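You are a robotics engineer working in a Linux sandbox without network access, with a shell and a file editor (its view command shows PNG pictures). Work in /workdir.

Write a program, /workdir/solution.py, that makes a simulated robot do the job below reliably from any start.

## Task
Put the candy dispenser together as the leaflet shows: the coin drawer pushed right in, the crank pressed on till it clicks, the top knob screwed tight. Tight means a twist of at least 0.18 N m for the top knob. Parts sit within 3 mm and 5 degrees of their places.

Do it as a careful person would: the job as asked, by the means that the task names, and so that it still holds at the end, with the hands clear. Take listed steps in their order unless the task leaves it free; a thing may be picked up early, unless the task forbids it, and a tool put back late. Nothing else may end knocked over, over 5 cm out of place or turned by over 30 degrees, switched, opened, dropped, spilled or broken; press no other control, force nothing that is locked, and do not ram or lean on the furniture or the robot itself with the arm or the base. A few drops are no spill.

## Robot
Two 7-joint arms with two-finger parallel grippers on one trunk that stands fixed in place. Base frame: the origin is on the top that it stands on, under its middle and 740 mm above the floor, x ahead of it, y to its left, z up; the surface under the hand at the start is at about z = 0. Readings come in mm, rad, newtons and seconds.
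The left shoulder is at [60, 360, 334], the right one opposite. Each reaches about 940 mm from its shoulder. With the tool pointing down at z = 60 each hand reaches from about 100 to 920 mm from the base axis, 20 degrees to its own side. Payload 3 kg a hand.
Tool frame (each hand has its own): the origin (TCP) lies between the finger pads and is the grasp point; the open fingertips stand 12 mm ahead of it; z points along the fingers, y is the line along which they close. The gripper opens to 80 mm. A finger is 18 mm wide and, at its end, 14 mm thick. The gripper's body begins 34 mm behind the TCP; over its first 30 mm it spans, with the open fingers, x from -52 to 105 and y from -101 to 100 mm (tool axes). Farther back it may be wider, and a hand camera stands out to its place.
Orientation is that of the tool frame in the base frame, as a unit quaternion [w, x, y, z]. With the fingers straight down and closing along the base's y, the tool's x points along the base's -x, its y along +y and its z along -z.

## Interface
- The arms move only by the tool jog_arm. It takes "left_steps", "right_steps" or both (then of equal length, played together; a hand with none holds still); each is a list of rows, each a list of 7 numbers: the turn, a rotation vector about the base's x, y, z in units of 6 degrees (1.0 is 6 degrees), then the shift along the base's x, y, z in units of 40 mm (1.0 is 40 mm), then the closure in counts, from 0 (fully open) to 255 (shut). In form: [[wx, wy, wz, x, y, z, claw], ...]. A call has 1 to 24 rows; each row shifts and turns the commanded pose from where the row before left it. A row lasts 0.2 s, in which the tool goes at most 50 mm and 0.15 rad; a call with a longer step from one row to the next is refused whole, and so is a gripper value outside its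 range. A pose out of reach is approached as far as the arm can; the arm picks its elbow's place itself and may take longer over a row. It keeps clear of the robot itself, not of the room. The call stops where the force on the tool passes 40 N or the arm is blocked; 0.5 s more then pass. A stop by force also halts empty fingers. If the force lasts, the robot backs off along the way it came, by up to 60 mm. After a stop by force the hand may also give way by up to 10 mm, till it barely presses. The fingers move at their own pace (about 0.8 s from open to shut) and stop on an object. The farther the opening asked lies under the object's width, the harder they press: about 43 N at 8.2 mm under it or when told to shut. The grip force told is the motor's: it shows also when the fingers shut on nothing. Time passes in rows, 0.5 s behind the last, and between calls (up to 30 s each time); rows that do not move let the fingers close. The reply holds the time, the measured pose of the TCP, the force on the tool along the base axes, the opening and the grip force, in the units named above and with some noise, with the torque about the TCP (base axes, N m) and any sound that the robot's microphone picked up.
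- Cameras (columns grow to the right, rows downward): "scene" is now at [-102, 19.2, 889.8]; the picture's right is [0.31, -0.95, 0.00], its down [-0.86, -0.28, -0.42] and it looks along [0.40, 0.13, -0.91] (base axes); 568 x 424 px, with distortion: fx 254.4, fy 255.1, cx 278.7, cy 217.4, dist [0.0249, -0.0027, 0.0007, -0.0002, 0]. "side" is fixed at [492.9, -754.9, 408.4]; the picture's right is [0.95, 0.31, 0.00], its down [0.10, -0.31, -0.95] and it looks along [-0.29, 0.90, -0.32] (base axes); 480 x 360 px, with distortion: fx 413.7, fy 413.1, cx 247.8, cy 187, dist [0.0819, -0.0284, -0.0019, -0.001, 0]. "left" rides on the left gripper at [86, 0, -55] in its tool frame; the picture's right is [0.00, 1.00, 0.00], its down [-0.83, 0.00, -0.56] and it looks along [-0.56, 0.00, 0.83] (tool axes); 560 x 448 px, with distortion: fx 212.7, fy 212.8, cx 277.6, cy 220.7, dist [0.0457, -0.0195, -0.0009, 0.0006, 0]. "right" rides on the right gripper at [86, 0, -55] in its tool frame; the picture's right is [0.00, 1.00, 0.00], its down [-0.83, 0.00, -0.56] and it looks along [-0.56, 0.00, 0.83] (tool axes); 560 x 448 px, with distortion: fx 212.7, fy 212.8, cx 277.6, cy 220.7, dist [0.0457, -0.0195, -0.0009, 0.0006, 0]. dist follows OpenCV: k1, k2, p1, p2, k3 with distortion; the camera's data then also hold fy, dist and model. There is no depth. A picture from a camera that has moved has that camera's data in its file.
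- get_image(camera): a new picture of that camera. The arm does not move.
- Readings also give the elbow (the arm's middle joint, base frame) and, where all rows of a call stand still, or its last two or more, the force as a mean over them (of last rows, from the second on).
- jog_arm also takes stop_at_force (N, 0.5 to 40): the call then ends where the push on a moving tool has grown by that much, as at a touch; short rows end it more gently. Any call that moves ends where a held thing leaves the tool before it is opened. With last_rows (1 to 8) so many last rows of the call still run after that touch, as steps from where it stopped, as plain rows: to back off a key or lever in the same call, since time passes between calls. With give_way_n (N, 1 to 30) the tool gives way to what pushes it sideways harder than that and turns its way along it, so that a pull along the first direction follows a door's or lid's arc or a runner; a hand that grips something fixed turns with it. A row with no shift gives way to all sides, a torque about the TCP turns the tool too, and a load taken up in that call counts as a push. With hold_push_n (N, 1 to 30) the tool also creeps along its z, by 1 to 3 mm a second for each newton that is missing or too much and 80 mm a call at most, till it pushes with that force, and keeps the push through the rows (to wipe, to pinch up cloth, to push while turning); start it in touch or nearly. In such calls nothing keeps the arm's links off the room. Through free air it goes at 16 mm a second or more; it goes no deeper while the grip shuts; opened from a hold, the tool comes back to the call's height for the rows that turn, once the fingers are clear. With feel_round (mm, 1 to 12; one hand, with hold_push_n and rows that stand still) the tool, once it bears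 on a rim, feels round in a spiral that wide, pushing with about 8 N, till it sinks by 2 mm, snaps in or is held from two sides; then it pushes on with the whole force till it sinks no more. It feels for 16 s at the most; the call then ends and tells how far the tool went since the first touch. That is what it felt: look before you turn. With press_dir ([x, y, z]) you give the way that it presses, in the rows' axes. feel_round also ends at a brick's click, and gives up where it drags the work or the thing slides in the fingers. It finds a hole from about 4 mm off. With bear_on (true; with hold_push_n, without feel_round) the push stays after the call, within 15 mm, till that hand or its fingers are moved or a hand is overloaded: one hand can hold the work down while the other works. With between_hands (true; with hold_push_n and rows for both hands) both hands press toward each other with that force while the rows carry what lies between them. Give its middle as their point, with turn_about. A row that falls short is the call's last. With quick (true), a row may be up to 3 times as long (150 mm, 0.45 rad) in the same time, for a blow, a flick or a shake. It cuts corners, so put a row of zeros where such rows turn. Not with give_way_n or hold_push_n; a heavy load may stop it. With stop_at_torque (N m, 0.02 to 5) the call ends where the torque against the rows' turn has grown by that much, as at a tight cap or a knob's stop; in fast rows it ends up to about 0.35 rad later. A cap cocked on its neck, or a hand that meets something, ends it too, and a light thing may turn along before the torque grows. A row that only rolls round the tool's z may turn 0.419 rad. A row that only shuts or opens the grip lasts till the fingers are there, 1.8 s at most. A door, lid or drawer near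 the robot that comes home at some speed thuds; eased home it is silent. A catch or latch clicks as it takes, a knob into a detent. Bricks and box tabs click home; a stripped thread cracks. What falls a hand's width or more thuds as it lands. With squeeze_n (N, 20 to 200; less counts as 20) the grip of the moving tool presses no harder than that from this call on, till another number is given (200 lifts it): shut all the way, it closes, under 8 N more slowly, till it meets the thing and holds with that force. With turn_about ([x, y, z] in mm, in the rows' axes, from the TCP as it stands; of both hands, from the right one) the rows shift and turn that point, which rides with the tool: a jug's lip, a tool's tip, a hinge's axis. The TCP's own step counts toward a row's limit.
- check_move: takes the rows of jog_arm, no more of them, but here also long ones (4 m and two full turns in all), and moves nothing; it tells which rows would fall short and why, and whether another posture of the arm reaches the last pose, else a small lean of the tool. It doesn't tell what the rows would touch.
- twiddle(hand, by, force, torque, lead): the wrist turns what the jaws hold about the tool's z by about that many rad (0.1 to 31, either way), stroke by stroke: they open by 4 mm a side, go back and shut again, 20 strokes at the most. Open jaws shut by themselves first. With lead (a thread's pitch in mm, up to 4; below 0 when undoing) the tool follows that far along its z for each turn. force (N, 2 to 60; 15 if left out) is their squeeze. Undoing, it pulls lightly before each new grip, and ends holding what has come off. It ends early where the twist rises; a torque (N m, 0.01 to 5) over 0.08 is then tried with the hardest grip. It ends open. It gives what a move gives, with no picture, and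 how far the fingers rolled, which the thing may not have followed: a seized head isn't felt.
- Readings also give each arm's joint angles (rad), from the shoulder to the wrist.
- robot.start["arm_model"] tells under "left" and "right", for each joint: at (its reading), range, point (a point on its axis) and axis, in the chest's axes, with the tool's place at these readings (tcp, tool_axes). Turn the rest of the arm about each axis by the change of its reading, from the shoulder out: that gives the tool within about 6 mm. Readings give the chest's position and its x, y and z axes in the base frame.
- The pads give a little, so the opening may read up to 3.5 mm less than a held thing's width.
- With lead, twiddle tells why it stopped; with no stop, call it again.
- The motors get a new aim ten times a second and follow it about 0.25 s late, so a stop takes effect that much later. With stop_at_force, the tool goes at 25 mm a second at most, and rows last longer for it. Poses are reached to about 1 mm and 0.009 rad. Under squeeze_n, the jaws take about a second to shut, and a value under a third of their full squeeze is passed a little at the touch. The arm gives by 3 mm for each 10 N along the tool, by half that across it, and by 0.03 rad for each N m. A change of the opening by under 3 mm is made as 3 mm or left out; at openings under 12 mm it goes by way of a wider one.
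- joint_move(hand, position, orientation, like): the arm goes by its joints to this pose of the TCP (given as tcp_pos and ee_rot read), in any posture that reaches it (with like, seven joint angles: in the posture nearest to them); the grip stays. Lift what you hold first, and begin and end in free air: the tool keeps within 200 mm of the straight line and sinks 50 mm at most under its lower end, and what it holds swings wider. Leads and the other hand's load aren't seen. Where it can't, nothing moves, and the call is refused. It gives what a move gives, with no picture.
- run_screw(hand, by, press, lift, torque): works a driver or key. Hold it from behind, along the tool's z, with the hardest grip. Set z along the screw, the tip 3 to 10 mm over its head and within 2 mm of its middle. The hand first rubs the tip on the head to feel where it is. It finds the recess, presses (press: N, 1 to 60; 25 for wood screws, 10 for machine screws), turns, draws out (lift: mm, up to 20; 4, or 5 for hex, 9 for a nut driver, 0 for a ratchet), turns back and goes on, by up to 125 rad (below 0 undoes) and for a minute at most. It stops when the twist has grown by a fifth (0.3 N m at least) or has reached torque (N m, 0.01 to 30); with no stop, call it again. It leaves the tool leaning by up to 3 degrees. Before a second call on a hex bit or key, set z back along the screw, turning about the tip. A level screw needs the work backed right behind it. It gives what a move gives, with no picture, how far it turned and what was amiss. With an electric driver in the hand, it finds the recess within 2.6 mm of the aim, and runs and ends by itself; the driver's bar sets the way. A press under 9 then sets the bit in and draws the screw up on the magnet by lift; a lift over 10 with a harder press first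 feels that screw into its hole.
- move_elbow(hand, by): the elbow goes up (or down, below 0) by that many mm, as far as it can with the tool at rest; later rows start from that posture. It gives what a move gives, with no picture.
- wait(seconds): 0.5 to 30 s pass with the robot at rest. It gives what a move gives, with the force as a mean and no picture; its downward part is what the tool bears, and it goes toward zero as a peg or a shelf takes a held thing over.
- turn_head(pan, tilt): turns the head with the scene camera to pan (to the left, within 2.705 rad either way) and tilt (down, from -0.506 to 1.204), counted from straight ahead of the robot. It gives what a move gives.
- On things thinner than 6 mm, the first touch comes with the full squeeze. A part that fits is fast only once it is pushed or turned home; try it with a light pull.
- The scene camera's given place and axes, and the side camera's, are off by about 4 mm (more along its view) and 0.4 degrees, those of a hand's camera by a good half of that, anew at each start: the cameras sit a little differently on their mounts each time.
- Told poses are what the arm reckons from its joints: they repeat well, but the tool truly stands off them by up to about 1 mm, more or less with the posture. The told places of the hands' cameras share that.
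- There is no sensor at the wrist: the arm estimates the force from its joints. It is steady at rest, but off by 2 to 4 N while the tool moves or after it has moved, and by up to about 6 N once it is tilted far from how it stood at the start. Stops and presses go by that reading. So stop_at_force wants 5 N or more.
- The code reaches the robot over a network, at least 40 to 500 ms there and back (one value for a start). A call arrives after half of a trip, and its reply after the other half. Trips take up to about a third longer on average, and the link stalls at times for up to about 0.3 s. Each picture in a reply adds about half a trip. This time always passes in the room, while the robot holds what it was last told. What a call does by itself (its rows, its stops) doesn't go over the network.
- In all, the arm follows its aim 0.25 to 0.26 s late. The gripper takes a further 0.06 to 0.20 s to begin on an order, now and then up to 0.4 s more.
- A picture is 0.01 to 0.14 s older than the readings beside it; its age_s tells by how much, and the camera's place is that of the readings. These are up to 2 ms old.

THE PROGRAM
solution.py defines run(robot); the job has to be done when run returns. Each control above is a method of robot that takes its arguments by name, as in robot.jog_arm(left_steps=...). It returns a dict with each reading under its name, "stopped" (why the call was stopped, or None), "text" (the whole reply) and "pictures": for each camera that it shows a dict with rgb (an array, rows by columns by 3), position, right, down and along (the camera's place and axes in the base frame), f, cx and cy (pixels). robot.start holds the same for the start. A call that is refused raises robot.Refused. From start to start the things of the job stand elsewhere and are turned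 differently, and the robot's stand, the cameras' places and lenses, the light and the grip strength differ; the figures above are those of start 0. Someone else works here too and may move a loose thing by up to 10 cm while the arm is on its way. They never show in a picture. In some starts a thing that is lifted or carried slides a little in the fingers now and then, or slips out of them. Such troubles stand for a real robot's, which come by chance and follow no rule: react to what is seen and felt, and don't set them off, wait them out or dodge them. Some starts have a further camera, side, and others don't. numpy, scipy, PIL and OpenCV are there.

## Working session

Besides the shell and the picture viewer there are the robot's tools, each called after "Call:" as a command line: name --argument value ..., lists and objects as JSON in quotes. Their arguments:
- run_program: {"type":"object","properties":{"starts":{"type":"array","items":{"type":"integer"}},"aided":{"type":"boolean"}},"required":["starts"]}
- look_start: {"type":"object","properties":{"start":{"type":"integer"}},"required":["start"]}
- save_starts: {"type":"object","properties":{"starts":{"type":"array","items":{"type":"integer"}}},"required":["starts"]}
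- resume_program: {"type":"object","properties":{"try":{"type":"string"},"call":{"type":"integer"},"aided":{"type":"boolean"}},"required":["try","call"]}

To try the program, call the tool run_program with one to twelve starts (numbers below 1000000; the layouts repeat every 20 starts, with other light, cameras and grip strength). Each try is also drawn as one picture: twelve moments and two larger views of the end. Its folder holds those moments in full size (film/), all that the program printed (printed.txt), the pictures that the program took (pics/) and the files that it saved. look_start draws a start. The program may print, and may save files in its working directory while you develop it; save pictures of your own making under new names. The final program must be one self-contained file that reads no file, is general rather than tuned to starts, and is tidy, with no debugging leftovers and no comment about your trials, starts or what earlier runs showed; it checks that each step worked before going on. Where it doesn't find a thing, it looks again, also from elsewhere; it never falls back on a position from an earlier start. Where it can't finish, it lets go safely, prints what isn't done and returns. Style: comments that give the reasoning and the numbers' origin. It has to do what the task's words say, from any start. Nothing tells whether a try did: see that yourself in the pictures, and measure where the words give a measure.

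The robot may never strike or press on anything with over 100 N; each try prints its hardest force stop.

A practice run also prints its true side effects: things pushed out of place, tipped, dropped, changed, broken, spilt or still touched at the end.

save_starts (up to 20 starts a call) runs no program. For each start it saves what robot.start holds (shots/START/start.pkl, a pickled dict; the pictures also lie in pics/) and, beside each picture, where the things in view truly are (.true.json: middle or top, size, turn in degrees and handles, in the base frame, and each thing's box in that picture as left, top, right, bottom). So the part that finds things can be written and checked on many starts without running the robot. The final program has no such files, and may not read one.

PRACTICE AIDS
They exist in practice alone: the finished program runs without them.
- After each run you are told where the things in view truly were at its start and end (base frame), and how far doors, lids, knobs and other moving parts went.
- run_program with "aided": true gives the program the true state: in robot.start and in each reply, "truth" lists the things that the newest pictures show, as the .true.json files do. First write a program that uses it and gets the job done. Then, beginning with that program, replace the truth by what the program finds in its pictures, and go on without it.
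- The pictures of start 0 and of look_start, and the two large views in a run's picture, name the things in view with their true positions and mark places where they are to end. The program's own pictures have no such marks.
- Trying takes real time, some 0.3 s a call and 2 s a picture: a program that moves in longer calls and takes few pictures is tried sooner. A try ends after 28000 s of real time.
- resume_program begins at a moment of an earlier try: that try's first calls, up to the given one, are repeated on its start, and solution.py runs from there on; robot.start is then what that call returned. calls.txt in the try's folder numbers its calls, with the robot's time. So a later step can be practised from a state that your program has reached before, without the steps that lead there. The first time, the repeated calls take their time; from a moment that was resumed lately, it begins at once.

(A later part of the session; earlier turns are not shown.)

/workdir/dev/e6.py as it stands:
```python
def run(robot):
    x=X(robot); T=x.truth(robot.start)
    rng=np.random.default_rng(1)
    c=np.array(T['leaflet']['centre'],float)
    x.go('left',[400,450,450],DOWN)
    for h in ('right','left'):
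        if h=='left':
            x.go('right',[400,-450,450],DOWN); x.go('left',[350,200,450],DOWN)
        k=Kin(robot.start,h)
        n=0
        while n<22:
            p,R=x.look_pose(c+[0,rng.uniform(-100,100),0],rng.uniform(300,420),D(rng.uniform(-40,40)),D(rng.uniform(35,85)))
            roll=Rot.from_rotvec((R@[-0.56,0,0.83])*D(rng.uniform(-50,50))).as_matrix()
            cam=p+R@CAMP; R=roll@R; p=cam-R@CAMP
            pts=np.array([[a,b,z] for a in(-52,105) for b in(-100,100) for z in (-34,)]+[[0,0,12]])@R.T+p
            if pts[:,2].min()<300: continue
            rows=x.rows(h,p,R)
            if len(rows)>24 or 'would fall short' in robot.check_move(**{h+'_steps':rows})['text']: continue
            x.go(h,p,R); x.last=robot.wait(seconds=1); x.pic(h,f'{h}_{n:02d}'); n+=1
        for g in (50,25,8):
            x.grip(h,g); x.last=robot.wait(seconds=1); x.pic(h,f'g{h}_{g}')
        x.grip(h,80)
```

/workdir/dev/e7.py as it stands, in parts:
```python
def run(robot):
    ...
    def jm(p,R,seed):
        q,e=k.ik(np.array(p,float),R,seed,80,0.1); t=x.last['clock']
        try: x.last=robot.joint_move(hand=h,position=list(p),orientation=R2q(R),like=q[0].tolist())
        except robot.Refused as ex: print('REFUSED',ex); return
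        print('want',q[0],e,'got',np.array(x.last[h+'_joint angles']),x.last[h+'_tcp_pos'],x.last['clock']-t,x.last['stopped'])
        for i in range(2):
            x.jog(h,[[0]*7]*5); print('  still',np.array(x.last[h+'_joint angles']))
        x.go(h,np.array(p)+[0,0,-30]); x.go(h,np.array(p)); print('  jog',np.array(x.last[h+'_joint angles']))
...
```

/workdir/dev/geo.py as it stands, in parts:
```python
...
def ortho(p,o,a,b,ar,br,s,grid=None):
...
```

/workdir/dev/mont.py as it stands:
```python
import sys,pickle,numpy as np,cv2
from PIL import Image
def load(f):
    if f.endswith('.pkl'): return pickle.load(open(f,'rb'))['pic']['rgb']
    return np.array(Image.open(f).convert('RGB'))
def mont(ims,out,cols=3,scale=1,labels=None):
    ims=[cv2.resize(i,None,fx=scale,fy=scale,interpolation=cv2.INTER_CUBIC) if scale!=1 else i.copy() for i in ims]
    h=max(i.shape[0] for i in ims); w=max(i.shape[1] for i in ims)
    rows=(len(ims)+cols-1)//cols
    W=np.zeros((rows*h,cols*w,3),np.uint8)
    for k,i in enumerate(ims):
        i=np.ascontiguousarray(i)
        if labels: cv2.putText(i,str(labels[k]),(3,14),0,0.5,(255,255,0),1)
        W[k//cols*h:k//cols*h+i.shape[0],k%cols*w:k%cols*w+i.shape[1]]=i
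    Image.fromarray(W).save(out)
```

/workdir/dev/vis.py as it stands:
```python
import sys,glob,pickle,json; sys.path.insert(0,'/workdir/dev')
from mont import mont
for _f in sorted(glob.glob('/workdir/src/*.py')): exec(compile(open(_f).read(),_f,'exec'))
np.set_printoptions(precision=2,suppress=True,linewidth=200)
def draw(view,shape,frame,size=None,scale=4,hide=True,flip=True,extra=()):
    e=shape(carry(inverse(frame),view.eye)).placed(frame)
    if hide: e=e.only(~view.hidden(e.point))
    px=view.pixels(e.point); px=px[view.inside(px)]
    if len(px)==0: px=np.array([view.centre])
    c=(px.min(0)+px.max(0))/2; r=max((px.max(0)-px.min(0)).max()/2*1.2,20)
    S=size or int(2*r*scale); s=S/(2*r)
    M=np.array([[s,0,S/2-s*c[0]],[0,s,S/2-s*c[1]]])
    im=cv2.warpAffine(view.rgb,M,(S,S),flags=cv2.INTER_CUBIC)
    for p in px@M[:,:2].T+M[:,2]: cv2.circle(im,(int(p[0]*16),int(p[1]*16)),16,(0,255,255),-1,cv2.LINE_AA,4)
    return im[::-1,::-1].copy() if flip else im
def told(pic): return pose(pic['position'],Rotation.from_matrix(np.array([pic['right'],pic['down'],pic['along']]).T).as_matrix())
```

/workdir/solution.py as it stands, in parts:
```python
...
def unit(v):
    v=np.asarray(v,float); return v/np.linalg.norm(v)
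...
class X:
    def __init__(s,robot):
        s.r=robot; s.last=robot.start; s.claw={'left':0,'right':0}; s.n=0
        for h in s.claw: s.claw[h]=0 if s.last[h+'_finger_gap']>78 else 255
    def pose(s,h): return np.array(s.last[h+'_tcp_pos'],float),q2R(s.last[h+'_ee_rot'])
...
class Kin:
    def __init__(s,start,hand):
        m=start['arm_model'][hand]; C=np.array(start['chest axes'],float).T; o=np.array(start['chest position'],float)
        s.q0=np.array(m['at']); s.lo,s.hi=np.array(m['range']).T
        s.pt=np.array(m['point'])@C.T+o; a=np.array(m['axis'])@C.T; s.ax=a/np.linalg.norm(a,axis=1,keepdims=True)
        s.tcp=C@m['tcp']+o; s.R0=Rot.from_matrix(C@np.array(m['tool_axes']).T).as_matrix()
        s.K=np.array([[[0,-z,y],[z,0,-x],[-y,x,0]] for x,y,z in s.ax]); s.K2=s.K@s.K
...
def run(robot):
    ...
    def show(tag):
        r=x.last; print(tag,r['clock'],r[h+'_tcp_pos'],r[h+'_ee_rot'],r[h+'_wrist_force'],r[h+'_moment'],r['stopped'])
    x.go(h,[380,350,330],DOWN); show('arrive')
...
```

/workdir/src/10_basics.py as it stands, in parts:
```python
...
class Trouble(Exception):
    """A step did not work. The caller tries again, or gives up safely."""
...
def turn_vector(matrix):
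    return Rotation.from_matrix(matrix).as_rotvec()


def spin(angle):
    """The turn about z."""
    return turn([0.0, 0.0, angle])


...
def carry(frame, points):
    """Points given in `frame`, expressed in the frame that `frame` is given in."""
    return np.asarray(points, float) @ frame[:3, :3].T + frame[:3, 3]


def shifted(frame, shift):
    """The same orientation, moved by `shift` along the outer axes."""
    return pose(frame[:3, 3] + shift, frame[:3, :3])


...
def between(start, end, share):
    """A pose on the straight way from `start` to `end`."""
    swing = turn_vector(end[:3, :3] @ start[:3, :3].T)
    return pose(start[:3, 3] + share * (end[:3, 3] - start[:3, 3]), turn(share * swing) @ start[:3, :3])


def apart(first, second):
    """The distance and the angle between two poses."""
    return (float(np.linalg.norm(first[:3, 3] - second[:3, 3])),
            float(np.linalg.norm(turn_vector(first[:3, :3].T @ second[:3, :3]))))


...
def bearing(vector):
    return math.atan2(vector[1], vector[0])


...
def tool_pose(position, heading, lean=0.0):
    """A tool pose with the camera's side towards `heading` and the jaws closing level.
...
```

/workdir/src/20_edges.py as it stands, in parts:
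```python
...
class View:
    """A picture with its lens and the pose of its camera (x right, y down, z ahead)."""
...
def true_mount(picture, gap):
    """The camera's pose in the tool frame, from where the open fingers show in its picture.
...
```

View /workdir/runs/012_start4/film.png

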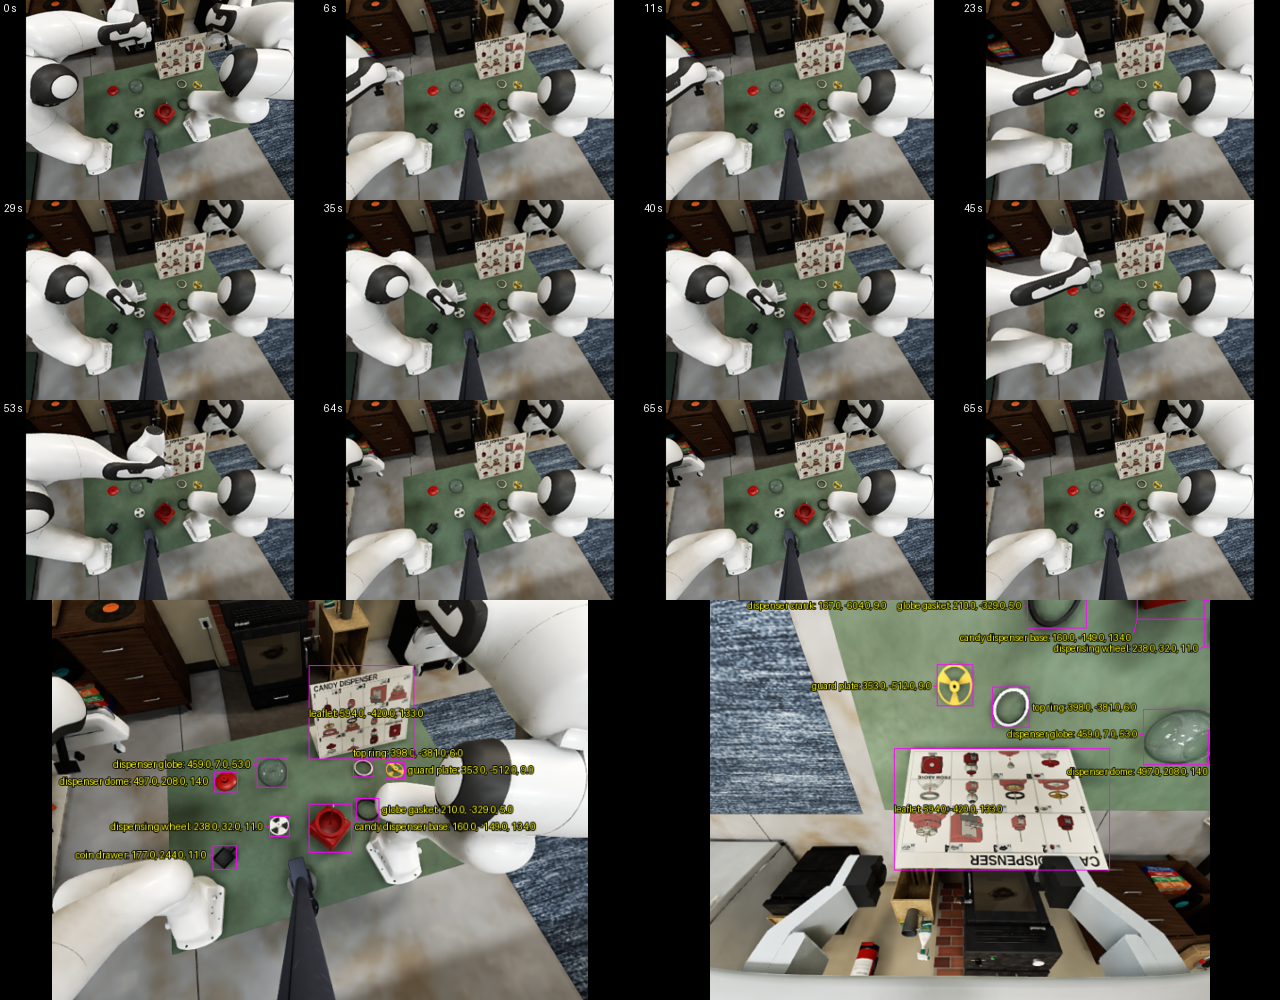

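```bash
cd /workdir && cat > /tmp/t.py <<'E'
exec(open('/workdir/dev/vis.py').read())
from geo import ortho
ims=[]
for n in range(40):
    s=pickle.load(open(f'/workdir/shots/{n}/start.pkl','rb'))
    if 'side' in s['pictures'] and len(ims)<6:
        p=s['pictures']['side']; print(n,p['position'],s['chest position'],s['pictures']['scene']['position'],s['arm_model']['left']['point'][0])
        ims.append(ortho(p,[0,0,0],[1,0,0],[0,0,1],(-250,250),(-50,600),1,50))
mont(ims,'/tmp/a.png',3,1)
E
python3 /tmp/t.py; grep -h STOP runs/006_start6/printed.txt | cut -c1-120
```

```text
0 [ 492.9 -754.9  408.4] [-0.1, 0.0, 334.1] [-102.    19.2  889.8] [60.0, 360.0, 0.0]
1 [ 391.7 1137.7  436.9] [0.1, -0.0, 334.0] [-100.9   17.   890.1] [60.0, 360.0, 0.0]
2 [ 708.5 -595.4  615.3] [-0.1, -0.1, 333.9] [-103.1   20.7  889.2] [60.0, 360.0, 0.0]
3 [1385.8  698.1  647.2] [0.1, -0.0, 334.1] [-101.9   18.2  889.5] [60.0, 360.0, 0.0]
4 [900.3 479.3 444.8] [0.1, 0.1, 334.1] [-101.7  -16.6  889.4] [60.0, 360.0, 0.0]
5 [ 870.5 -730.3  552.1] [0.2, -0.1, 334.0] [-99.6  -2.9 889.2] [60.0, 360.0, 0.0]
STOP stopped in row 6 (left hand): the force on the tool changed by as much as was asked; the commanded pose now lies on
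STOP stopped in row 6 (left hand): the force on the tool changed by as much as was asked; the commanded pose now lies on
STOP stopped in row 6 (left hand): the force on the tool changed by as much as was asked; the commanded pose now lies on
STOP stopped in row 12 (left hand): the force on the tool changed by as much as was asked; the commanded pose now lies o
STOP stopped in row 6 (left hand): the force on the tool changed by as much as was asked; the commanded pose now lies on
STOP stopped in row 5 (left hand): the force on the tool changed by as much as was asked; the commanded pose now lies on
STOP stopped in row 6 (left hand): the force on the tool changed by as much as was asked; the commanded pose now lies on
STOP stopped in row 7 (left hand): the force on the tool changed by as much as was asked; the commanded pose now lies on
STOP stopped in row 8 (left hand): the force on the tool changed by as much as was asked; the commanded pose now lies on
STOP stopped in row 7 (left hand): the force on the tool changed by as much as was asked; the commanded pose now lies on
STOP stopped in row 9 (left hand): the force on the tool changed by as much as was asked; the commanded pose now lies on
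```

View /tmp/a.png

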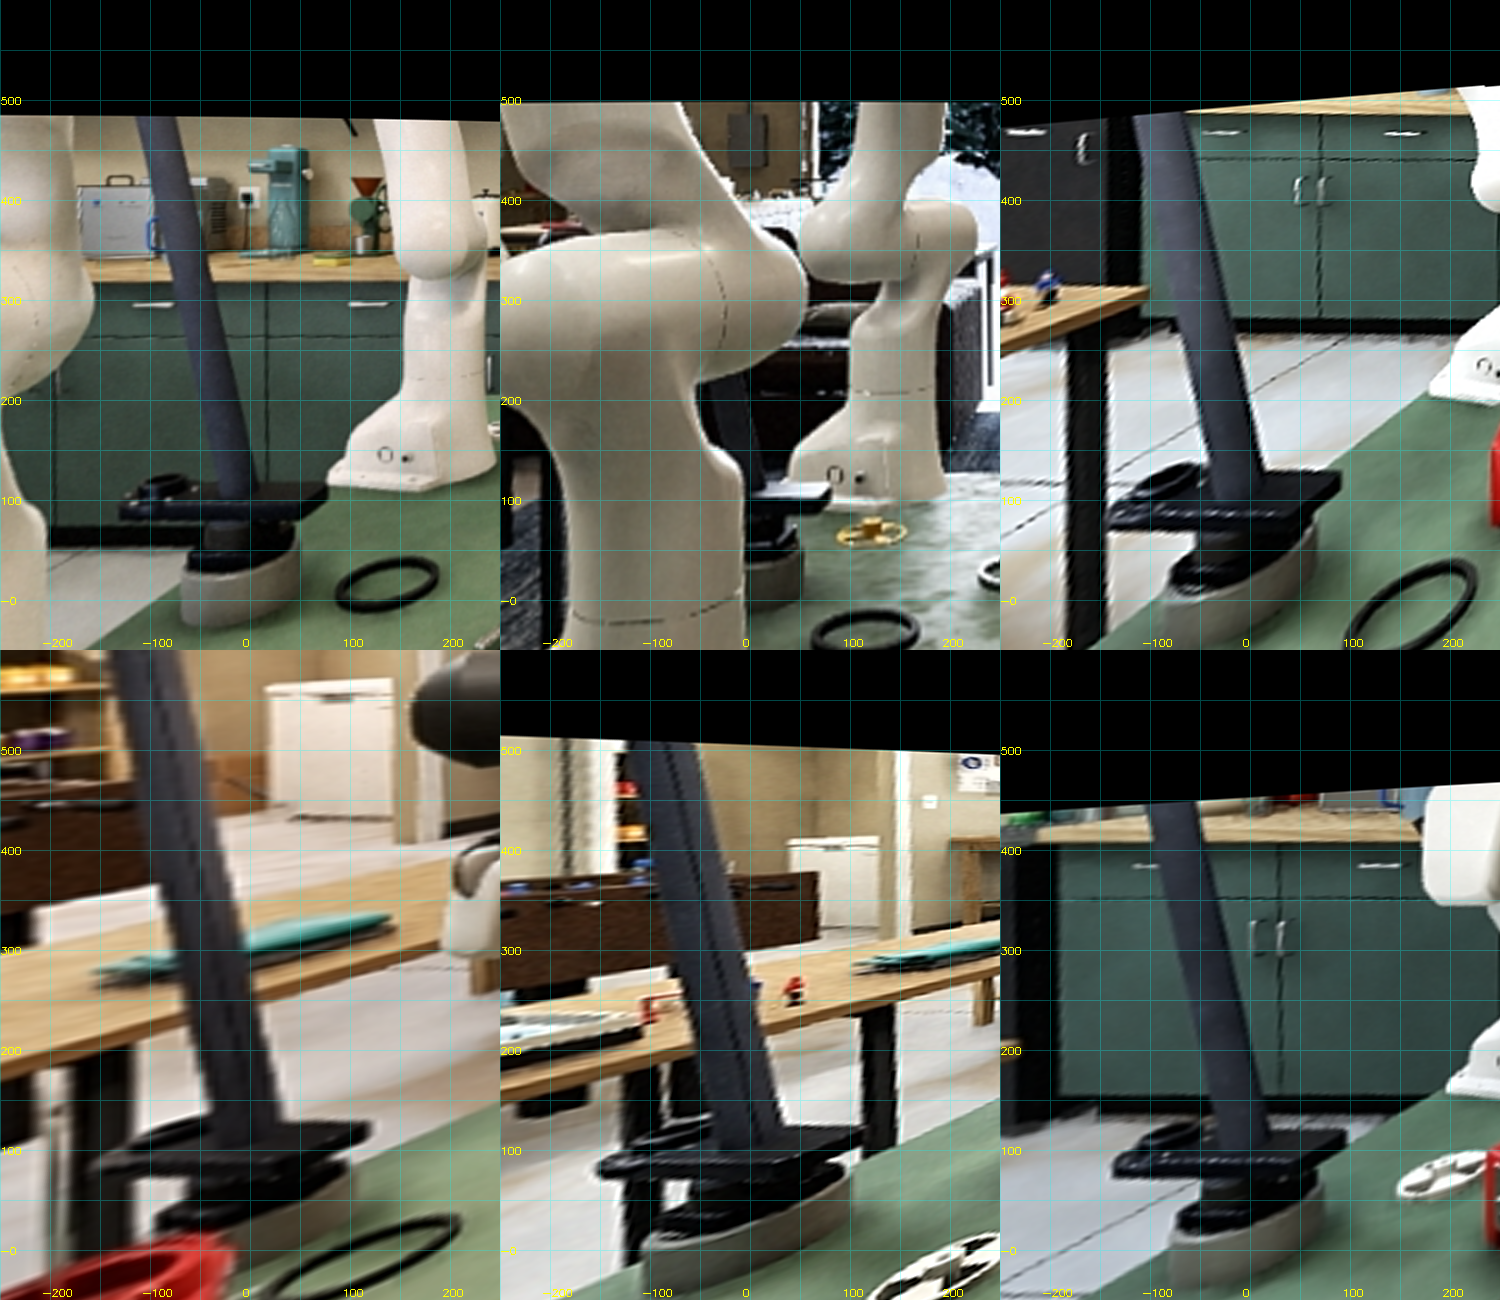

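```bash
cd /workdir && grep -h STOP runs/006_start6/printed.txt | head -1 && cat > src/30_arms.py <<'E'


# ---------------------------------------------------------------------------
# The arms' geometry and the room that they have
# ---------------------------------------------------------------------------

class Chain:
    """An arm's joints. Every method takes many postures at once."""

    # Balls that cover the links, measured in pictures of the arm: the joint at whose
    # point they are anchored, their offsets along the axes of two joints, their radius.
    LINKS = (
        [(1, 1, side, 2, 0, 60) for side in (-72, 0, 72)]                  # shoulder
        + [(1, 2, -out, 2, 0, 60) for out in (100, 190, 280)]              # upper arm
        + [(3, 3, side, 2, 0, 60) for side in (-55, 55)]                   # elbow
        + [(5, 4, out, 5, 0, 60) for out in (380, 300, 220)]               # forearm
        + [(5, 4, out, 5, side, size) for out, size in ((140, 42), (70, 46), (0, 54)) for side in (-72, 0, 72)]
        + [(6, 6, out, 5, 0, 52) for out in (75, 130)])                    # wrist
    SHOULDER, UPPER, WRIST = slice(0, 3), slice(0, 11), slice(17, None)
    SIZES = np.array([link[-1] for link in LINKS], float)

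    def __init__(self, start, hand):
        model = start["arm_model"][hand]
        chest = pose(start["chest position"], np.array(start["chest axes"], float).T)
        self.rest = np.array(model["at"], float)
        self.low, self.high = np.array(model["range"], float).T
        self.points = carry(chest, model["point"])
        self.axes = unit(np.array(model["axis"], float) @ chest[:3, :3].T)
        self.tool = chest @ pose(model["tcp"], Rotation.from_matrix(np.array(model["tool_axes"]).T).as_matrix())
        self.cross = np.array([[[0, -z, y], [z, 0, -x], [-y, x, 0]] for x, y, z in self.axes])

    def frames(self, joints):
        """The tool's poses, and a point and the direction of each joint's axis."""
        change = np.atleast_2d(joints) - self.rest
        count = len(change)
        rotation, shift = np.broadcast_to(np.eye(3), (count, 3, 3)), np.zeros((count, 3))
        points, axes = np.empty((count, 7, 3)), np.empty((count, 7, 3))
        for j, cross in enumerate(self.cross):
            points[:, j], axes[:, j] = rotation @ self.points[j] + shift, rotation @ self.axes[j]
            angle = change[:, j, None, None]
            rotation = rotation @ (np.eye(3) + np.sin(angle) * cross + (1 - np.cos(angle)) * (cross @ cross))
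            shift = points[:, j] - rotation @ self.points[j]
        tools = np.zeros((count, 4, 4))
        tools[:, :3, :3], tools[:, :3, 3] = rotation @ self.tool[:3, :3], rotation @ self.tool[:3, 3] + shift
        tools[:, 3, 3] = 1.0
        return tools, points, axes

    def solve(self, goals, joints, rounds, ease=0.0):
        """Joints that reach the goals with the least motion, as jog_arm finds them.

        Also gives what is left of the way and how freely the tool can move there.
        With `ease`, the spare freedom is used to keep the joints off their limits.
        """
        lever = 300.0   # mm that count as much as a radian
        for step in range(rounds + 1):
            tools, points, axes = self.frames(joints)
            error = np.concatenate([(goals[..., :3, 3] - tools[:, :3, 3]) / lever,
                                    turn_vector(goals[..., :3, :3] @ tools[:, :3, :3].transpose(0, 2, 1))], 1)
            size = np.linalg.norm(error, axis=1)
            columns = np.concatenate([np.cross(axes, tools[:, None, :3, 3] - points) / lever, axes], 2)
            square = columns.transpose(0, 2, 1) @ columns
            if step == rounds:
                return joints, size, np.sqrt(np.maximum(np.linalg.eigvalsh(square)[:, 0], 0.0))
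            share = (2 * joints - self.low - self.high) / (self.high - self.low)
            drift = -ease * share ** 3 * (step < rounds - 4)
            error = error * np.minimum(1.0, 0.5 / np.maximum(size, 1e-9))[:, None] - (drift[:, None] @ columns)[:, 0]
            move = (columns @ np.linalg.solve(square + 1e-3 * np.eye(6), error[..., None]))[..., 0]
            joints = np.clip(joints + move + drift, self.low, self.high)

    def balls(self, joints):
        _, points, axes = self.frames(joints)
        return np.stack([points[:, anchor] + first * axes[:, i] + second * axes[:, j]
                         for anchor, i, first, j, second, _ in self.LINKS], 1)

    def seeds(self, position):
        """Postures to start a search from: the elbow up or to either side, the wrist every way."""
        towards = -bearing(position - self.points[1])
        return np.clip([[towards + elbow, 0.4, -elbow, 2.0, roll, bend, twist]
                        for elbow in (-0.9, 0.0, 0.9)
                        for roll, bend in ((0.0, 1.0), (1.6, 1.3), (-1.6, 1.3))
                        for twist in (-2.4, 0.8)], self.low, self.high)


def hand_balls(gap):
    """Balls that cover the hand (rows of x, y, z, radius in the tool frame); the first six are the fingers."""
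    return np.array(
        [(0, side * (gap / 2 + y), z, 10) for y, z in ((7, 2), (14, -12), (19, -27)) for side in (-1, 1)]
        + [(0, y, -52, 24) for y in np.linspace(-84, 84, 7)] + [(0, y, -80, 33) for y in np.linspace(-70, 70, 5)]
        + [(-40, -8, -56, 17), (-40, 8, -56, 17), (-38, 0, -84, 22)]      # the plate on its back
        + [(88, 0, -66, 30), (55, 0, -85, 24)]                            # the camera on its bracket
        + [(0, 0, -135, 48), (58, 0, -142, 34), (-58, 0, -142, 34)], float)


def block(frame, half=(0.0, 0.0), radius=0.0, top=0.0, middle=(0.0, 0.0)):
    """An upright box with rounded corners that stands on the table: a row for `room_left`."""
    x, y, _ = carry(frame, [*middle, 0.0])
    return x, y, bearing(frame[:3, 0]), *half, radius, top


def room_left(centres, radii, blocks):
    """The least distance from any of the balls (last axis but one) to any of the blocks."""
    least = np.full(centres.shape[:-1], 1e3)
    for x, y, angle, half_x, half_y, radius, top in blocks:
        above = centres[..., 2] - top
        near = above < radii + 60.0   # farther off makes no difference to a plan
        flat = np.abs((centres[near][:, :2] - [x, y]) @ spin(angle)[:2, :2]) - [half_x, half_y]
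        beside = np.linalg.norm(np.maximum(flat, 0.0), axis=1) + np.minimum(flat.max(1), 0.0) - radius
        distance = (np.hypot(np.maximum(beside, 0.0), np.maximum(above[near], 0.0))
                    + np.minimum(np.maximum(beside, above[near]), 0.0))
        least[near] = np.minimum(least[near], distance)
    return (least - radii).min(-1)


def ball_gap(centres, radii, others, other_radii):
    """The least distance between two sets of balls."""
    square = ((centres ** 2).sum(-1)[..., :, None] + (others ** 2).sum(-1)[..., None, :]
              - 2 * centres @ np.swapaxes(others, -1, -2))
    return (np.sqrt(np.maximum(square, 0.0)) - radii[:, None] - other_radii).min((-1, -2))


def robot_blocks(chains):
    """The camera mast (foot, plate and the pole that leans back) and the arms' feet and columns."""
    origin = pose()
    blocks = [block(origin, radius=60, top=50), block(origin, (100, 35), 2, 112, (-25, 0))]
    blocks += [block(origin, radius=32, top=z, middle=(25 - 0.21 * z, 0)) for z in (250, 400, 550, 700, 950)]
    for chain in chains:
        foot = pose(chain.points[0])
        blocks += [block(foot, radius=58, top=330), block(foot, (25, 0), 72, 140, (-25, 0)),
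                   block(foot, (55, 75), 20, 60, (-80, 0))]
    return blocks
E
cat > src/40_motion.py <<'E'


# ---------------------------------------------------------------------------
# Planning and making moves
# ---------------------------------------------------------------------------

SAFE_HEIGHT = 320.0   # nothing on the table, the finished dispenser included, is higher than 290 mm

# mm a row of 0.2 s. A touch at 10 mm/s jolts with up to 40 N, so nothing is met faster.
FAST, BRISK, SLOW, CREEP = 42.0, 24.0, 8.0, 1.5
NO_LOAD = np.zeros((0, 4))


def sample_ways(ways):
    """Poses along ways that have equally many corners: an array of ways by poses."""
    samples = [[way[0]] for way in ways]
    for corner in range(1, len(ways[0])):
        lengths = np.array([apart(way[corner - 1], way[corner]) for way in ways])
        count = max(1, math.ceil((lengths / [45.0, 0.3]).max()))
        for way, poses in zip(ways, samples):
            poses += [between(way[corner - 1], way[corner], (k + 1) / count) for k in range(count)]
    return np.array(samples)


def place_balls(tools, balls):
    return tools[..., None, :3, 3] + balls[:, :3] @ np.swapaxes(tools[..., :3, :3], -1, -2)


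def overhead(tool, load=NO_LOAD):
    """The pose straight above at which the hand and its load clear everything on the table."""
    balls = np.concatenate([hand_balls(80.0), load])
    lowest = (carry(tool, balls[:, :3])[:, 2] - balls[:, 3]).min()
    return shifted(tool, max(SAFE_HEIGHT - lowest, 0.0) * UP)


class Plan:
    """A way for an arm, with the posture to begin it in. `index` tells which of the ways offered it is."""

    def __init__(self, arm, index, way, joints, cost):
        self.arm, self.index, self.way, self.joints, self.cost = arm, index, way, joints, cost


class Arm:
    def __init__(self, rig, name):
        self.rig, self.name = rig, name
        self.chain = Chain(rig.reply, name)
        self.mount = MOUNT
        self.claw = 255.0 * (1 - min(self.gap, 80.0) / 80.0)
        self.load = NO_LOAD   # balls that cover what the hand holds, in the tool frame

    def reading(self, key):
        return np.array(self.rig.reply[f"{self.name}_{key}"], float)

    @property
    def tool(self):
        return pose(self.reading("tcp_pos"), Rotation.from_quat(np.roll(self.reading("ee_rot"), -1)).as_matrix())

    @property
    def joints(self):
        return self.reading("joint angles")

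    @property
    def gap(self):
        return float(self.reading("finger_gap"))

    @property
    def force(self):
        return self.reading("wrist_force")

    @property
    def other(self):
        return next(arm for arm in self.rig.arms if arm is not self)

    def balls(self, joints=None):
        """The centres and radii of the balls that cover the arm, its hand and its load."""
        joints = self.joints if joints is None else joints
        hand = np.concatenate([hand_balls(self.gap), self.load])
        centres = [self.chain.balls(joints)[0], place_balls(self.chain.frames(joints)[0][0], hand)]
        return np.concatenate(centres), np.concatenate([Chain.SIZES, hand[:, 3]])

    # The margins below allow for the coarse balls and for things being known to about 5 mm.

    def hand_room(self, tools, gap, load, near, blocks=None):
        """How much room the hand has at these poses. It is meant to come close to the things in `near`."""
        hand = np.concatenate([hand_balls(gap), load])
        centres = place_balls(tools, hand)
        margin = np.full(len(hand), 8.0)
        margin[:6] = margin[len(hand) - len(load):] = 3.0
        blocks = self.rig.blocks(near) if blocks is None else blocks
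        body = slice(6, len(hand) - len(load))
        over_table = (centres[..., body, 2] - hand[body, 3]).min(-1)
        return np.minimum(room_left(centres, hand[:, 3] + margin, blocks + self.rig.fixed), 10.0 * over_table)

    def link_room(self, joints, gap, load, blocks=None, other=None):
        """How much room the links have in these postures, and the hand against the links of both arms."""
        links, sizes = self.chain.balls(joints), Chain.SIZES
        hand = np.concatenate([hand_balls(gap), load])
        centres = place_balls(self.chain.frames(joints)[0], hand)
        moving, wrist = slice(Chain.SHOULDER.stop, None), Chain.WRIST
        blocks = self.rig.blocks() if blocks is None else blocks
        other = self.other.balls() if other is None else other
        return np.min([
            room_left(links[:, moving], sizes[moving] + 12.0, blocks),
            room_left(links[:, 6:], sizes[6:] + 5.0, self.rig.fixed),
            (links[..., 2] - sizes).min(1) - 15.0,
            ball_gap(centres, hand[:, 3], links[:, Chain.UPPER], sizes[Chain.UPPER]) - 8.0,
            ball_gap(links[:, wrist], sizes[wrist], links[:, Chain.SHOULDER], sizes[Chain.SHOULDER]) - 5.0,
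            ball_gap(np.concatenate([links, centres], 1), np.concatenate([sizes, hand[:, 3]]), *other) - 15.0], 0)

    def plans(self, ways, gap=None, load=None, near=(), here=False, blocks=None, other=None, extra=None):
        """Those of the ways that the arm can follow, the best first; with `here`, from its present posture."""
        gap = self.gap if gap is None else gap
        load = self.load if load is None else load
        poses = sample_ways(ways)
        hand_room = self.hand_room(poses, gap, load, near, blocks).min(1)
        open_ways = np.flatnonzero(hand_room >= 0)
        if not len(open_ways):
            return []
        seeds = [self.joints[None] if here else np.vstack([self.joints, self.chain.seeds(poses[k, -1, :3, 3])])
                 for k in open_ways]
        index = np.repeat(open_ways, [len(group) for group in seeds])
        joints = np.concatenate(seeds)
        # The posture is chosen where the way is deepest, and followed back to the beginning.
        order = list(range(poses.shape[1]))
        if not here:
            deepest = int(np.argmin(poses[open_ways[0], :, 2, 3]))
            joints = self.chain.solve(poses[index, deepest], joints, 24, ease=0.15)[0]
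            for step in order[deepest::-1]:
                joints = self.chain.solve(poses[index, step], joints, 2)[0]
        first, room = joints, hand_room[index]
        slack, freedom = np.full(len(index), 9.0), np.full(len(index), 9.0)
        for step in order:
            joints, error, free = self.chain.solve(poses[index, step], joints, 2)
            slack = np.minimum(slack, np.minimum(joints - self.chain.low, self.chain.high - joints).min(1))
            freedom = np.minimum(freedom, free)
            room = np.minimum(room, self.link_room(joints, gap, load, blocks, other))
            keep = (error < 0.01) & (slack > 0.06) & (freedom > 0.07) & (room >= 0)
            index, first, joints, slack, freedom, room = (
                item[keep] for item in (index, first, joints, slack, freedom, room))
            if not len(index):
                return []
        cost = (2.0 * np.maximum(1 - room / 30.0, 0) ** 2 + 3.0 * np.maximum(1 - slack / 0.45, 0) ** 2
                + 3.0 * np.maximum(1 - freedom / 0.25, 0) ** 2 + 0.08 * np.linalg.norm(first - self.joints, axis=1))
        if extra is not None:
            cost = cost + np.asarray(extra)[index]
        found = []
        for k in np.argsort(cost):
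            if not any(plan.index == index[k] and np.abs(plan.joints - first[k]).max() < 0.6 for plan in found):
                found.append(Plan(self, int(index[k]), ways[index[k]], first[k], float(cost[k])))
        return found

    def row(self, shift=(0.0, 0.0, 0.0), swing=(0.0, 0.0, 0.0)):
        return [*(np.array(swing) / (6 * DEG)).tolist(), *(np.array(shift) / 40.0).tolist(), self.claw]

    def rows(self, start, end, pace):
        shift, swing = end[:3, 3] - start[:3, 3], turn_vector(end[:3, :3] @ start[:3, :3].T)
        count = max(1, math.ceil(max(np.linalg.norm(shift) / pace,
                                     np.linalg.norm(swing) / min(0.14, max(pace / 250.0, 0.02)))))
        return [self.row(shift / count, swing / count)] * count

    def jog(self, rows, **options):
        """Play the rows; tells why they were stopped, or None."""
        for first in range(0, len(rows), 24):
            self.rig.call("jog_arm", **{f"{self.name}_steps": rows[first:first + 24]}, **options)
            if self.rig.reply["stopped"]:
                break
        return self.rig.reply["stopped"]

    def follow(self, *goals, pace=FAST, rest=0):
        """Go through the poses on straight lines. `rest` rows at the end let the arm come to rest."""
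        rows, start = [], self.tool
        for goal in goals:
            rows += self.rows(start, goal, pace) + [self.row()]   # a still row keeps the corner from being cut
            start = goal
        stopped = self.jog(rows[:-1] + [self.row()] * rest)
        distance, angle = apart(self.tool, start)
        if stopped or distance > 12.0 or angle > 0.1:
            raise Trouble(f"the {self.name} hand did not get where it was sent")

    def settle(self, goal, pace=SLOW):
        """Go to a pose as exactly as the joints' friction allows."""
        for _ in range(4):
            self.follow(goal, pace=pace, rest=2)
            distance, angle = apart(self.tool, goal)
            if distance < 0.6 and angle < 0.006:
                break

    def feel(self, shift, force=6.0, pace=CREEP):
        """Creep by `shift` till something is met; tells whether it was."""
        return bool(self.jog(self.rows(pose(), pose(shift), pace) + [self.row()], stop_at_force=force))

    def grip(self, gap, **options):
        self.claw = float(np.clip(255.0 * (1 - gap / 80.0), 0.0, 255.0))
        self.jog([self.row()], **options)

    def can_follow(self, goals):
        """Whether the robot itself expects to get along these poses."""
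        poses = [self.tool, *goals]
        rows = [self.row(end[:3, 3] - start[:3, 3], turn_vector(end[:3, :3] @ start[:3, :3].T))
                for start, end in zip(poses, poses[1:])]
        return "would fall short" not in self.rig.robot.check_move(**{f"{self.name}_steps": rows})["text"]

    def travel(self, goal, joints):
        """Go by the joints from one pose above everything to another; tells whether that was possible."""
        path = self.joints + np.linspace(0.0, 1.0, 25)[:, None] * (joints - self.joints)
        blocks = self.rig.blocks()
        tools = self.chain.frames(path)[0]
        if min(room_left(place_balls(tools, balls), balls[:, 3], blocks).min()
               for balls in [np.concatenate([hand_balls(self.gap), self.load])]) < 25.0:
            return False
        try:
            self.rig.call("joint_move", hand=self.name, position=goal[:3, 3].tolist(), like=joints.tolist(),
                          orientation=np.roll(Rotation.from_matrix(goal[:3, :3]).as_quat(), 1).tolist())
        except self.rig.robot.Refused:
            return False
        return apart(self.tool, goal)[0] < 12.0

    def look(self):
        picture = self.rig.picture(self.name)
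        return View(picture, self.tool @ self.mount, self.tool, self.gap)
E
cat > dev/rig0.py <<'E'


import pickle
np.set_printoptions(precision=2,suppress=True,linewidth=200)
SIZE={'candy dispenser base':'base','coin drawer':'drawer','dispenser crank':'crank','dispensing wheel':'wheel','guard plate':'guard','globe gasket':'gasket','dispenser globe':'globe','top ring':'ring','dispenser dome':'dome','top knob':'knob','leaflet':'leaflet'}
class Rig:
    def __init__(s,robot,start=None):
        s.robot=robot; s.reply=robot.start; s.heard=[]
        if 'arm_model' not in s.reply: s.reply=dict(s.reply); s.reply['arm_model']=start['arm_model']
        s.arms=[Arm(s,h) for h in HANDS]; s.left,s.right=s.arms
        s.fixed=robot_blocks([a.chain for a in s.arms]); s.T={}
        st=start or robot.start
        for a in s.arms: a.mount=true_mount(st['pictures'][a.name],80).frame
        s.take(robot.start)
    def take(s,r):
        for t in r.get('truth',[]): s.T[SIZE[t['name']]]=t
    def call(s,name,**k):
        s.reply=getattr(s.robot,name)(**k)
        for l in s.reply['text'].split('\n'):
            if 'heard' in l or 'stopped' in l: print('   >',l[:200])
        return s.reply
    def picture(s,cam):
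        r=s.robot.get_image(camera=cam); s.take(r); return r['pictures'][cam]
    def frame(s,n):
        t=s.T[n]; return pose([*t['centre'][:2],0],spin(t['yaw']*DEG))
    def blocks(s,near=()):
        B=[]
        for n,t in s.T.items():
            if n in near: continue
            f=s.frame(n); w,d,h=t['size']; top=t['foot_top_z'][1]
            if n=='base': B+=[block(f,(50,54),8,100),block(f,radius=54,top=130),block(f,radius=7,top=270)]
            elif n=='leaflet': B+=[block(f,(210,(193-k*28)/2),0,53*(k+1),(0,k*14)) for k in range(5)]
            elif n=='drawer': B+=[block(f,(34,41),0,22)]
            else: B+=[block(f,radius=w/2,top=top)]
        return B
    def begin(s,plans):
        for p in plans[:8]:
            if p.arm.travel(p.way[0],p.joints):
                if p.arm.can_follow(p.way[1:]): return p
                print('cannot follow',p.arm.name,p.joints,p.way[-1][:3,3])
            else: print('cannot travel',p.arm.name,p.joints)
        raise Trouble('no plan')
    def park(s,a):
        side=1 if a.name=='left' else -1
        a.follow(overhead(a.tool))
        s.begin(a.plans([[tool_pose([260,side*620,450],h*DEG)]*2 for h in (180,-side*90,side*135)]))
def save(name,v): pickle.dump(dict(rgb=v.rgb,f=v.focal[0],fy=v.focal[1],cx=v.centre[0],cy=v.centre[1],dist=v.dist,camera=v.camera,tool=v.tool,gap=v.gap),open(name+'.pkl','wb'))
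def look_pose(arm,target,dist,heading,lean):
    t=tool_pose([0,0,0],heading,lean); c=t@arm.mount
    ray=unit(c[:3,2]-0.18*c[:3,1])
    return shifted(t,np.asarray(target,float)-dist*ray-c[:3,3])
E
cat > dev/e9.py <<'E'
def run(robot):
    g=Rig(robot)
    for a in g.arms: a.follow(shifted(a.tool,[0,0,130]))
    for a in g.arms: g.park(a)
    g.picture('scene'); print(g.T.keys())
    def shots(n,specs,z):
        f=g.frame(n)
        for i,(h,lean,dist) in enumerate(specs):
            P=[]
            for a in g.arms:
                ways=[]
                for dh in (0,10,-10,20,-20,35,-35):
                    t=look_pose(a,f[:3,3]+z*UP,dist,bearing(f[:3,0])+(h+dh)*DEG,lean*DEG); ways.append([overhead(t),t])
                P+=a.plans(ways,extra=[0,.3,.3,.6,.6,1,1]) if a is arm else []
            P.sort(key=lambda p:p.cost)
            try: p=g.begin(P)
            except Trouble: print('skip',n,i); continue
            p.arm.follow(p.way[1],rest=3); print(n,i,p.index,round(p.cost,2),p.arm.tool[:3,3]-p.way[1][:3,3],turn_vector(p.arm.tool[:3,:3]@p.way[1][:3,:3].T)*1000,p.arm.joints)
            save(f'{n}_{i}',p.arm.look()); p.arm.follow(p.way[0])
    arm=g.left
    shots('drawer',[(0,34,150),(-90,-10,150),(0,-15,150),(90,-10,150),(180,-15,150)],10)
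    shots('wheel',[(0,34,140),(0,-15,150),(120,-15,150)],10)
    shots('dome',[(0,34,150),(0,-20,160),(120,-20,160)],14)
    shots('globe',[(0,34,220),(0,-20,220),(120,-20,220),(240,0,220)],55)
    shots('base',[(-90,-30,200),(-50,-20,200),(-130,-20,200),(90,-10,240),(0,-10,240),(180,-10,240),(-90,25,330)],65)
    g.park(arm); arm=g.right
    shots('crank',[(0,34,130),(-90,-20,140),(0,-20,140),(90,-20,140),(180,-20,140)],9)
    shots('guard',[(0,34,140),(0,-15,150),(120,-15,150)],10)
    shots('gasket',[(0,34,150),(0,-15,160),(120,-15,160)],5)
    shots('ring',[(0,34,140),(0,-15,150),(120,-15,150)],5)
    shots('knob',[(0,34,130),(0,-25,140),(120,-25,140),(240,-25,140)],12)
    shots('base',[(0,-30,150),(120,-30,150),(240,-20,150),(0,10,150)],255)
E
cat src/*.py dev/rig0.py dev/e9.py > solution.py
```

```text
STOP stopped in row 6 (left hand): the force on the tool changed by as much as was asked; the commanded pose now lies on the row's line, as far along as the tool got
```

Call:
run_program --starts '[18]' --aided true

```text
start 18: the program ran to its end; ended at 81 s after 57 calls; force stops 0; side effects: none; picture: runs/013_start18/film.png
truly, at the start (base frame, mm): candy dispenser base middle [371.0, 12.0, 134.0], turned 161.0 degrees; dispensing wheel middle [180.0, 212.0, 11.0], turned 23.0 degrees; guard plate middle [358.0, -271.0, 9.0], turned -139.0 degrees; globe gasket middle [190.0, 91.0, 5.0], turned -9.0 degrees; dispenser globe middle [370.0, 320.0, 53.0], turned 154.0 degrees; top ring middle [237.0, -116.0, 6.0], turned -84.0 degrees; dispenser dome middle [342.0, 528.0, 14.0], turned 153.0 degrees; coin drawer middle [190.0, 444.0, 11.0], turned -159.0 degrees; dispenser crank middle [391.0, -425.0, 9.0], turned -104.0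 degrees; top knob middle [103.0, -187.0, 13.0], turned -70.0 degrees; leaflet middle [583.0, -245.0, 133.0], turned -89.0 degrees
truly, at the end (base frame, mm): candy dispenser base middle [371.0, 12.0, 134.0], turned 161.0 degrees; dispensing wheel middle [180.0, 212.0, 11.0], turned 23.0 degrees; guard plate middle [358.0, -271.0, 9.0], turned -139.0 degrees; globe gasket middle [190.0, 91.0, 5.0], turned -9.0 degrees; dispenser globe middle [370.0, 320.0, 53.0], turned 154.0 degrees; top ring middle [237.0, -116.0, 6.0], turned -84.0 degrees; dispenser dome middle [342.0, 528.0, 14.0], turned 153.0 degrees; coin drawer middle [190.0, 444.0, 11.0], turned -159.0 degrees; dispenser crank middle [391.0, -425.0, 9.0], turned -104.0 degrees; top knob middle [103.0, -187.0, 13.0], turned -70.0 degrees
dict_keys(['base', 'wheel', 'guard', 'gasket', 'globe', 'ring', 'dome', 'drawer', 'crank', 'knob', 'leaflet'])
drawer 0 1 1.67 [ 0.39 -0.11  0.49] [-1.46 -2.16 -0.67] [-2.32 -0.29  1.91  2.85  0.41  0.85 -0.33]
skip drawer 1
skip drawer 2
skip drawer 3
skip drawer 4
skip wheel 0
skip wheel 1
skip wheel 2
dome 0 3 0.67 [-0.06  0.17 -0.41] [-3.54 -3.56  1.8 ] [-1.2   0.51  0.83  2.36 -0.68  1.14  0.07]
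dome 1 4 2.07 [ 0.19  0.13 -0.45] [ 4.64 -1.54 -1.78] [-1.75 -0.19  1.2   2.87  1.15  0.57 -2.43]
dome 2 5 1.96 [ 0.62 -0.5  -0.75] [ 2.17 -2.97 -4.02] [-1.7  -1.06  1.73  2.79  1.15  0.86  1.16]
globe 0 0 0.17 [ 0.38 -0.9   0.46] [-1.76 -4.    2.8 ] [-0.75  0.2   1.    2.33 -0.27  1.31 -0.  ]
skip globe 1
globe 2 0 0.9 [ 0.38 -0.21 -0.55] [ 2.13  0.82 -0.76] [-0.65 -0.74  1.22  2.81  0.5   0.89  1.67]
globe 3 0 1.8 [ 0.23  0.1  -0.35] [5.15 3.67 1.38] [ 0.93 -0.74 -0.96  2.9  -0.79  0.9  -1.86]
base 0 0 0.34 [0.88 0.74 0.25] [-6.75  3.87  1.4 ] [ 1.29 -0.06 -0.67  2.62  0.91  0.61 -2.05]
skip base 1
skip base 2
skip base 3
skip base 4
skip base 5
base 6 0 0.11 [-0.3   0.2   0.32] [4.76 1.06 1.64] [ 1.42  0.05 -0.36  2.05 -0.31  1.35 -0.73]
skip crank 0
skip crank 1
skip crank 2
skip crank 3
skip crank 4
skip guard 0
skip guard 1
skip guard 2
skip gasket 0
skip gasket 1
skip gasket 2
skip ring 0
skip ring 1
skip ring 2
skip knob 0
skip knob 1
skip knob 2
skip knob 3
skip base 0
skip base 1
skip base 2
skip base 3
```

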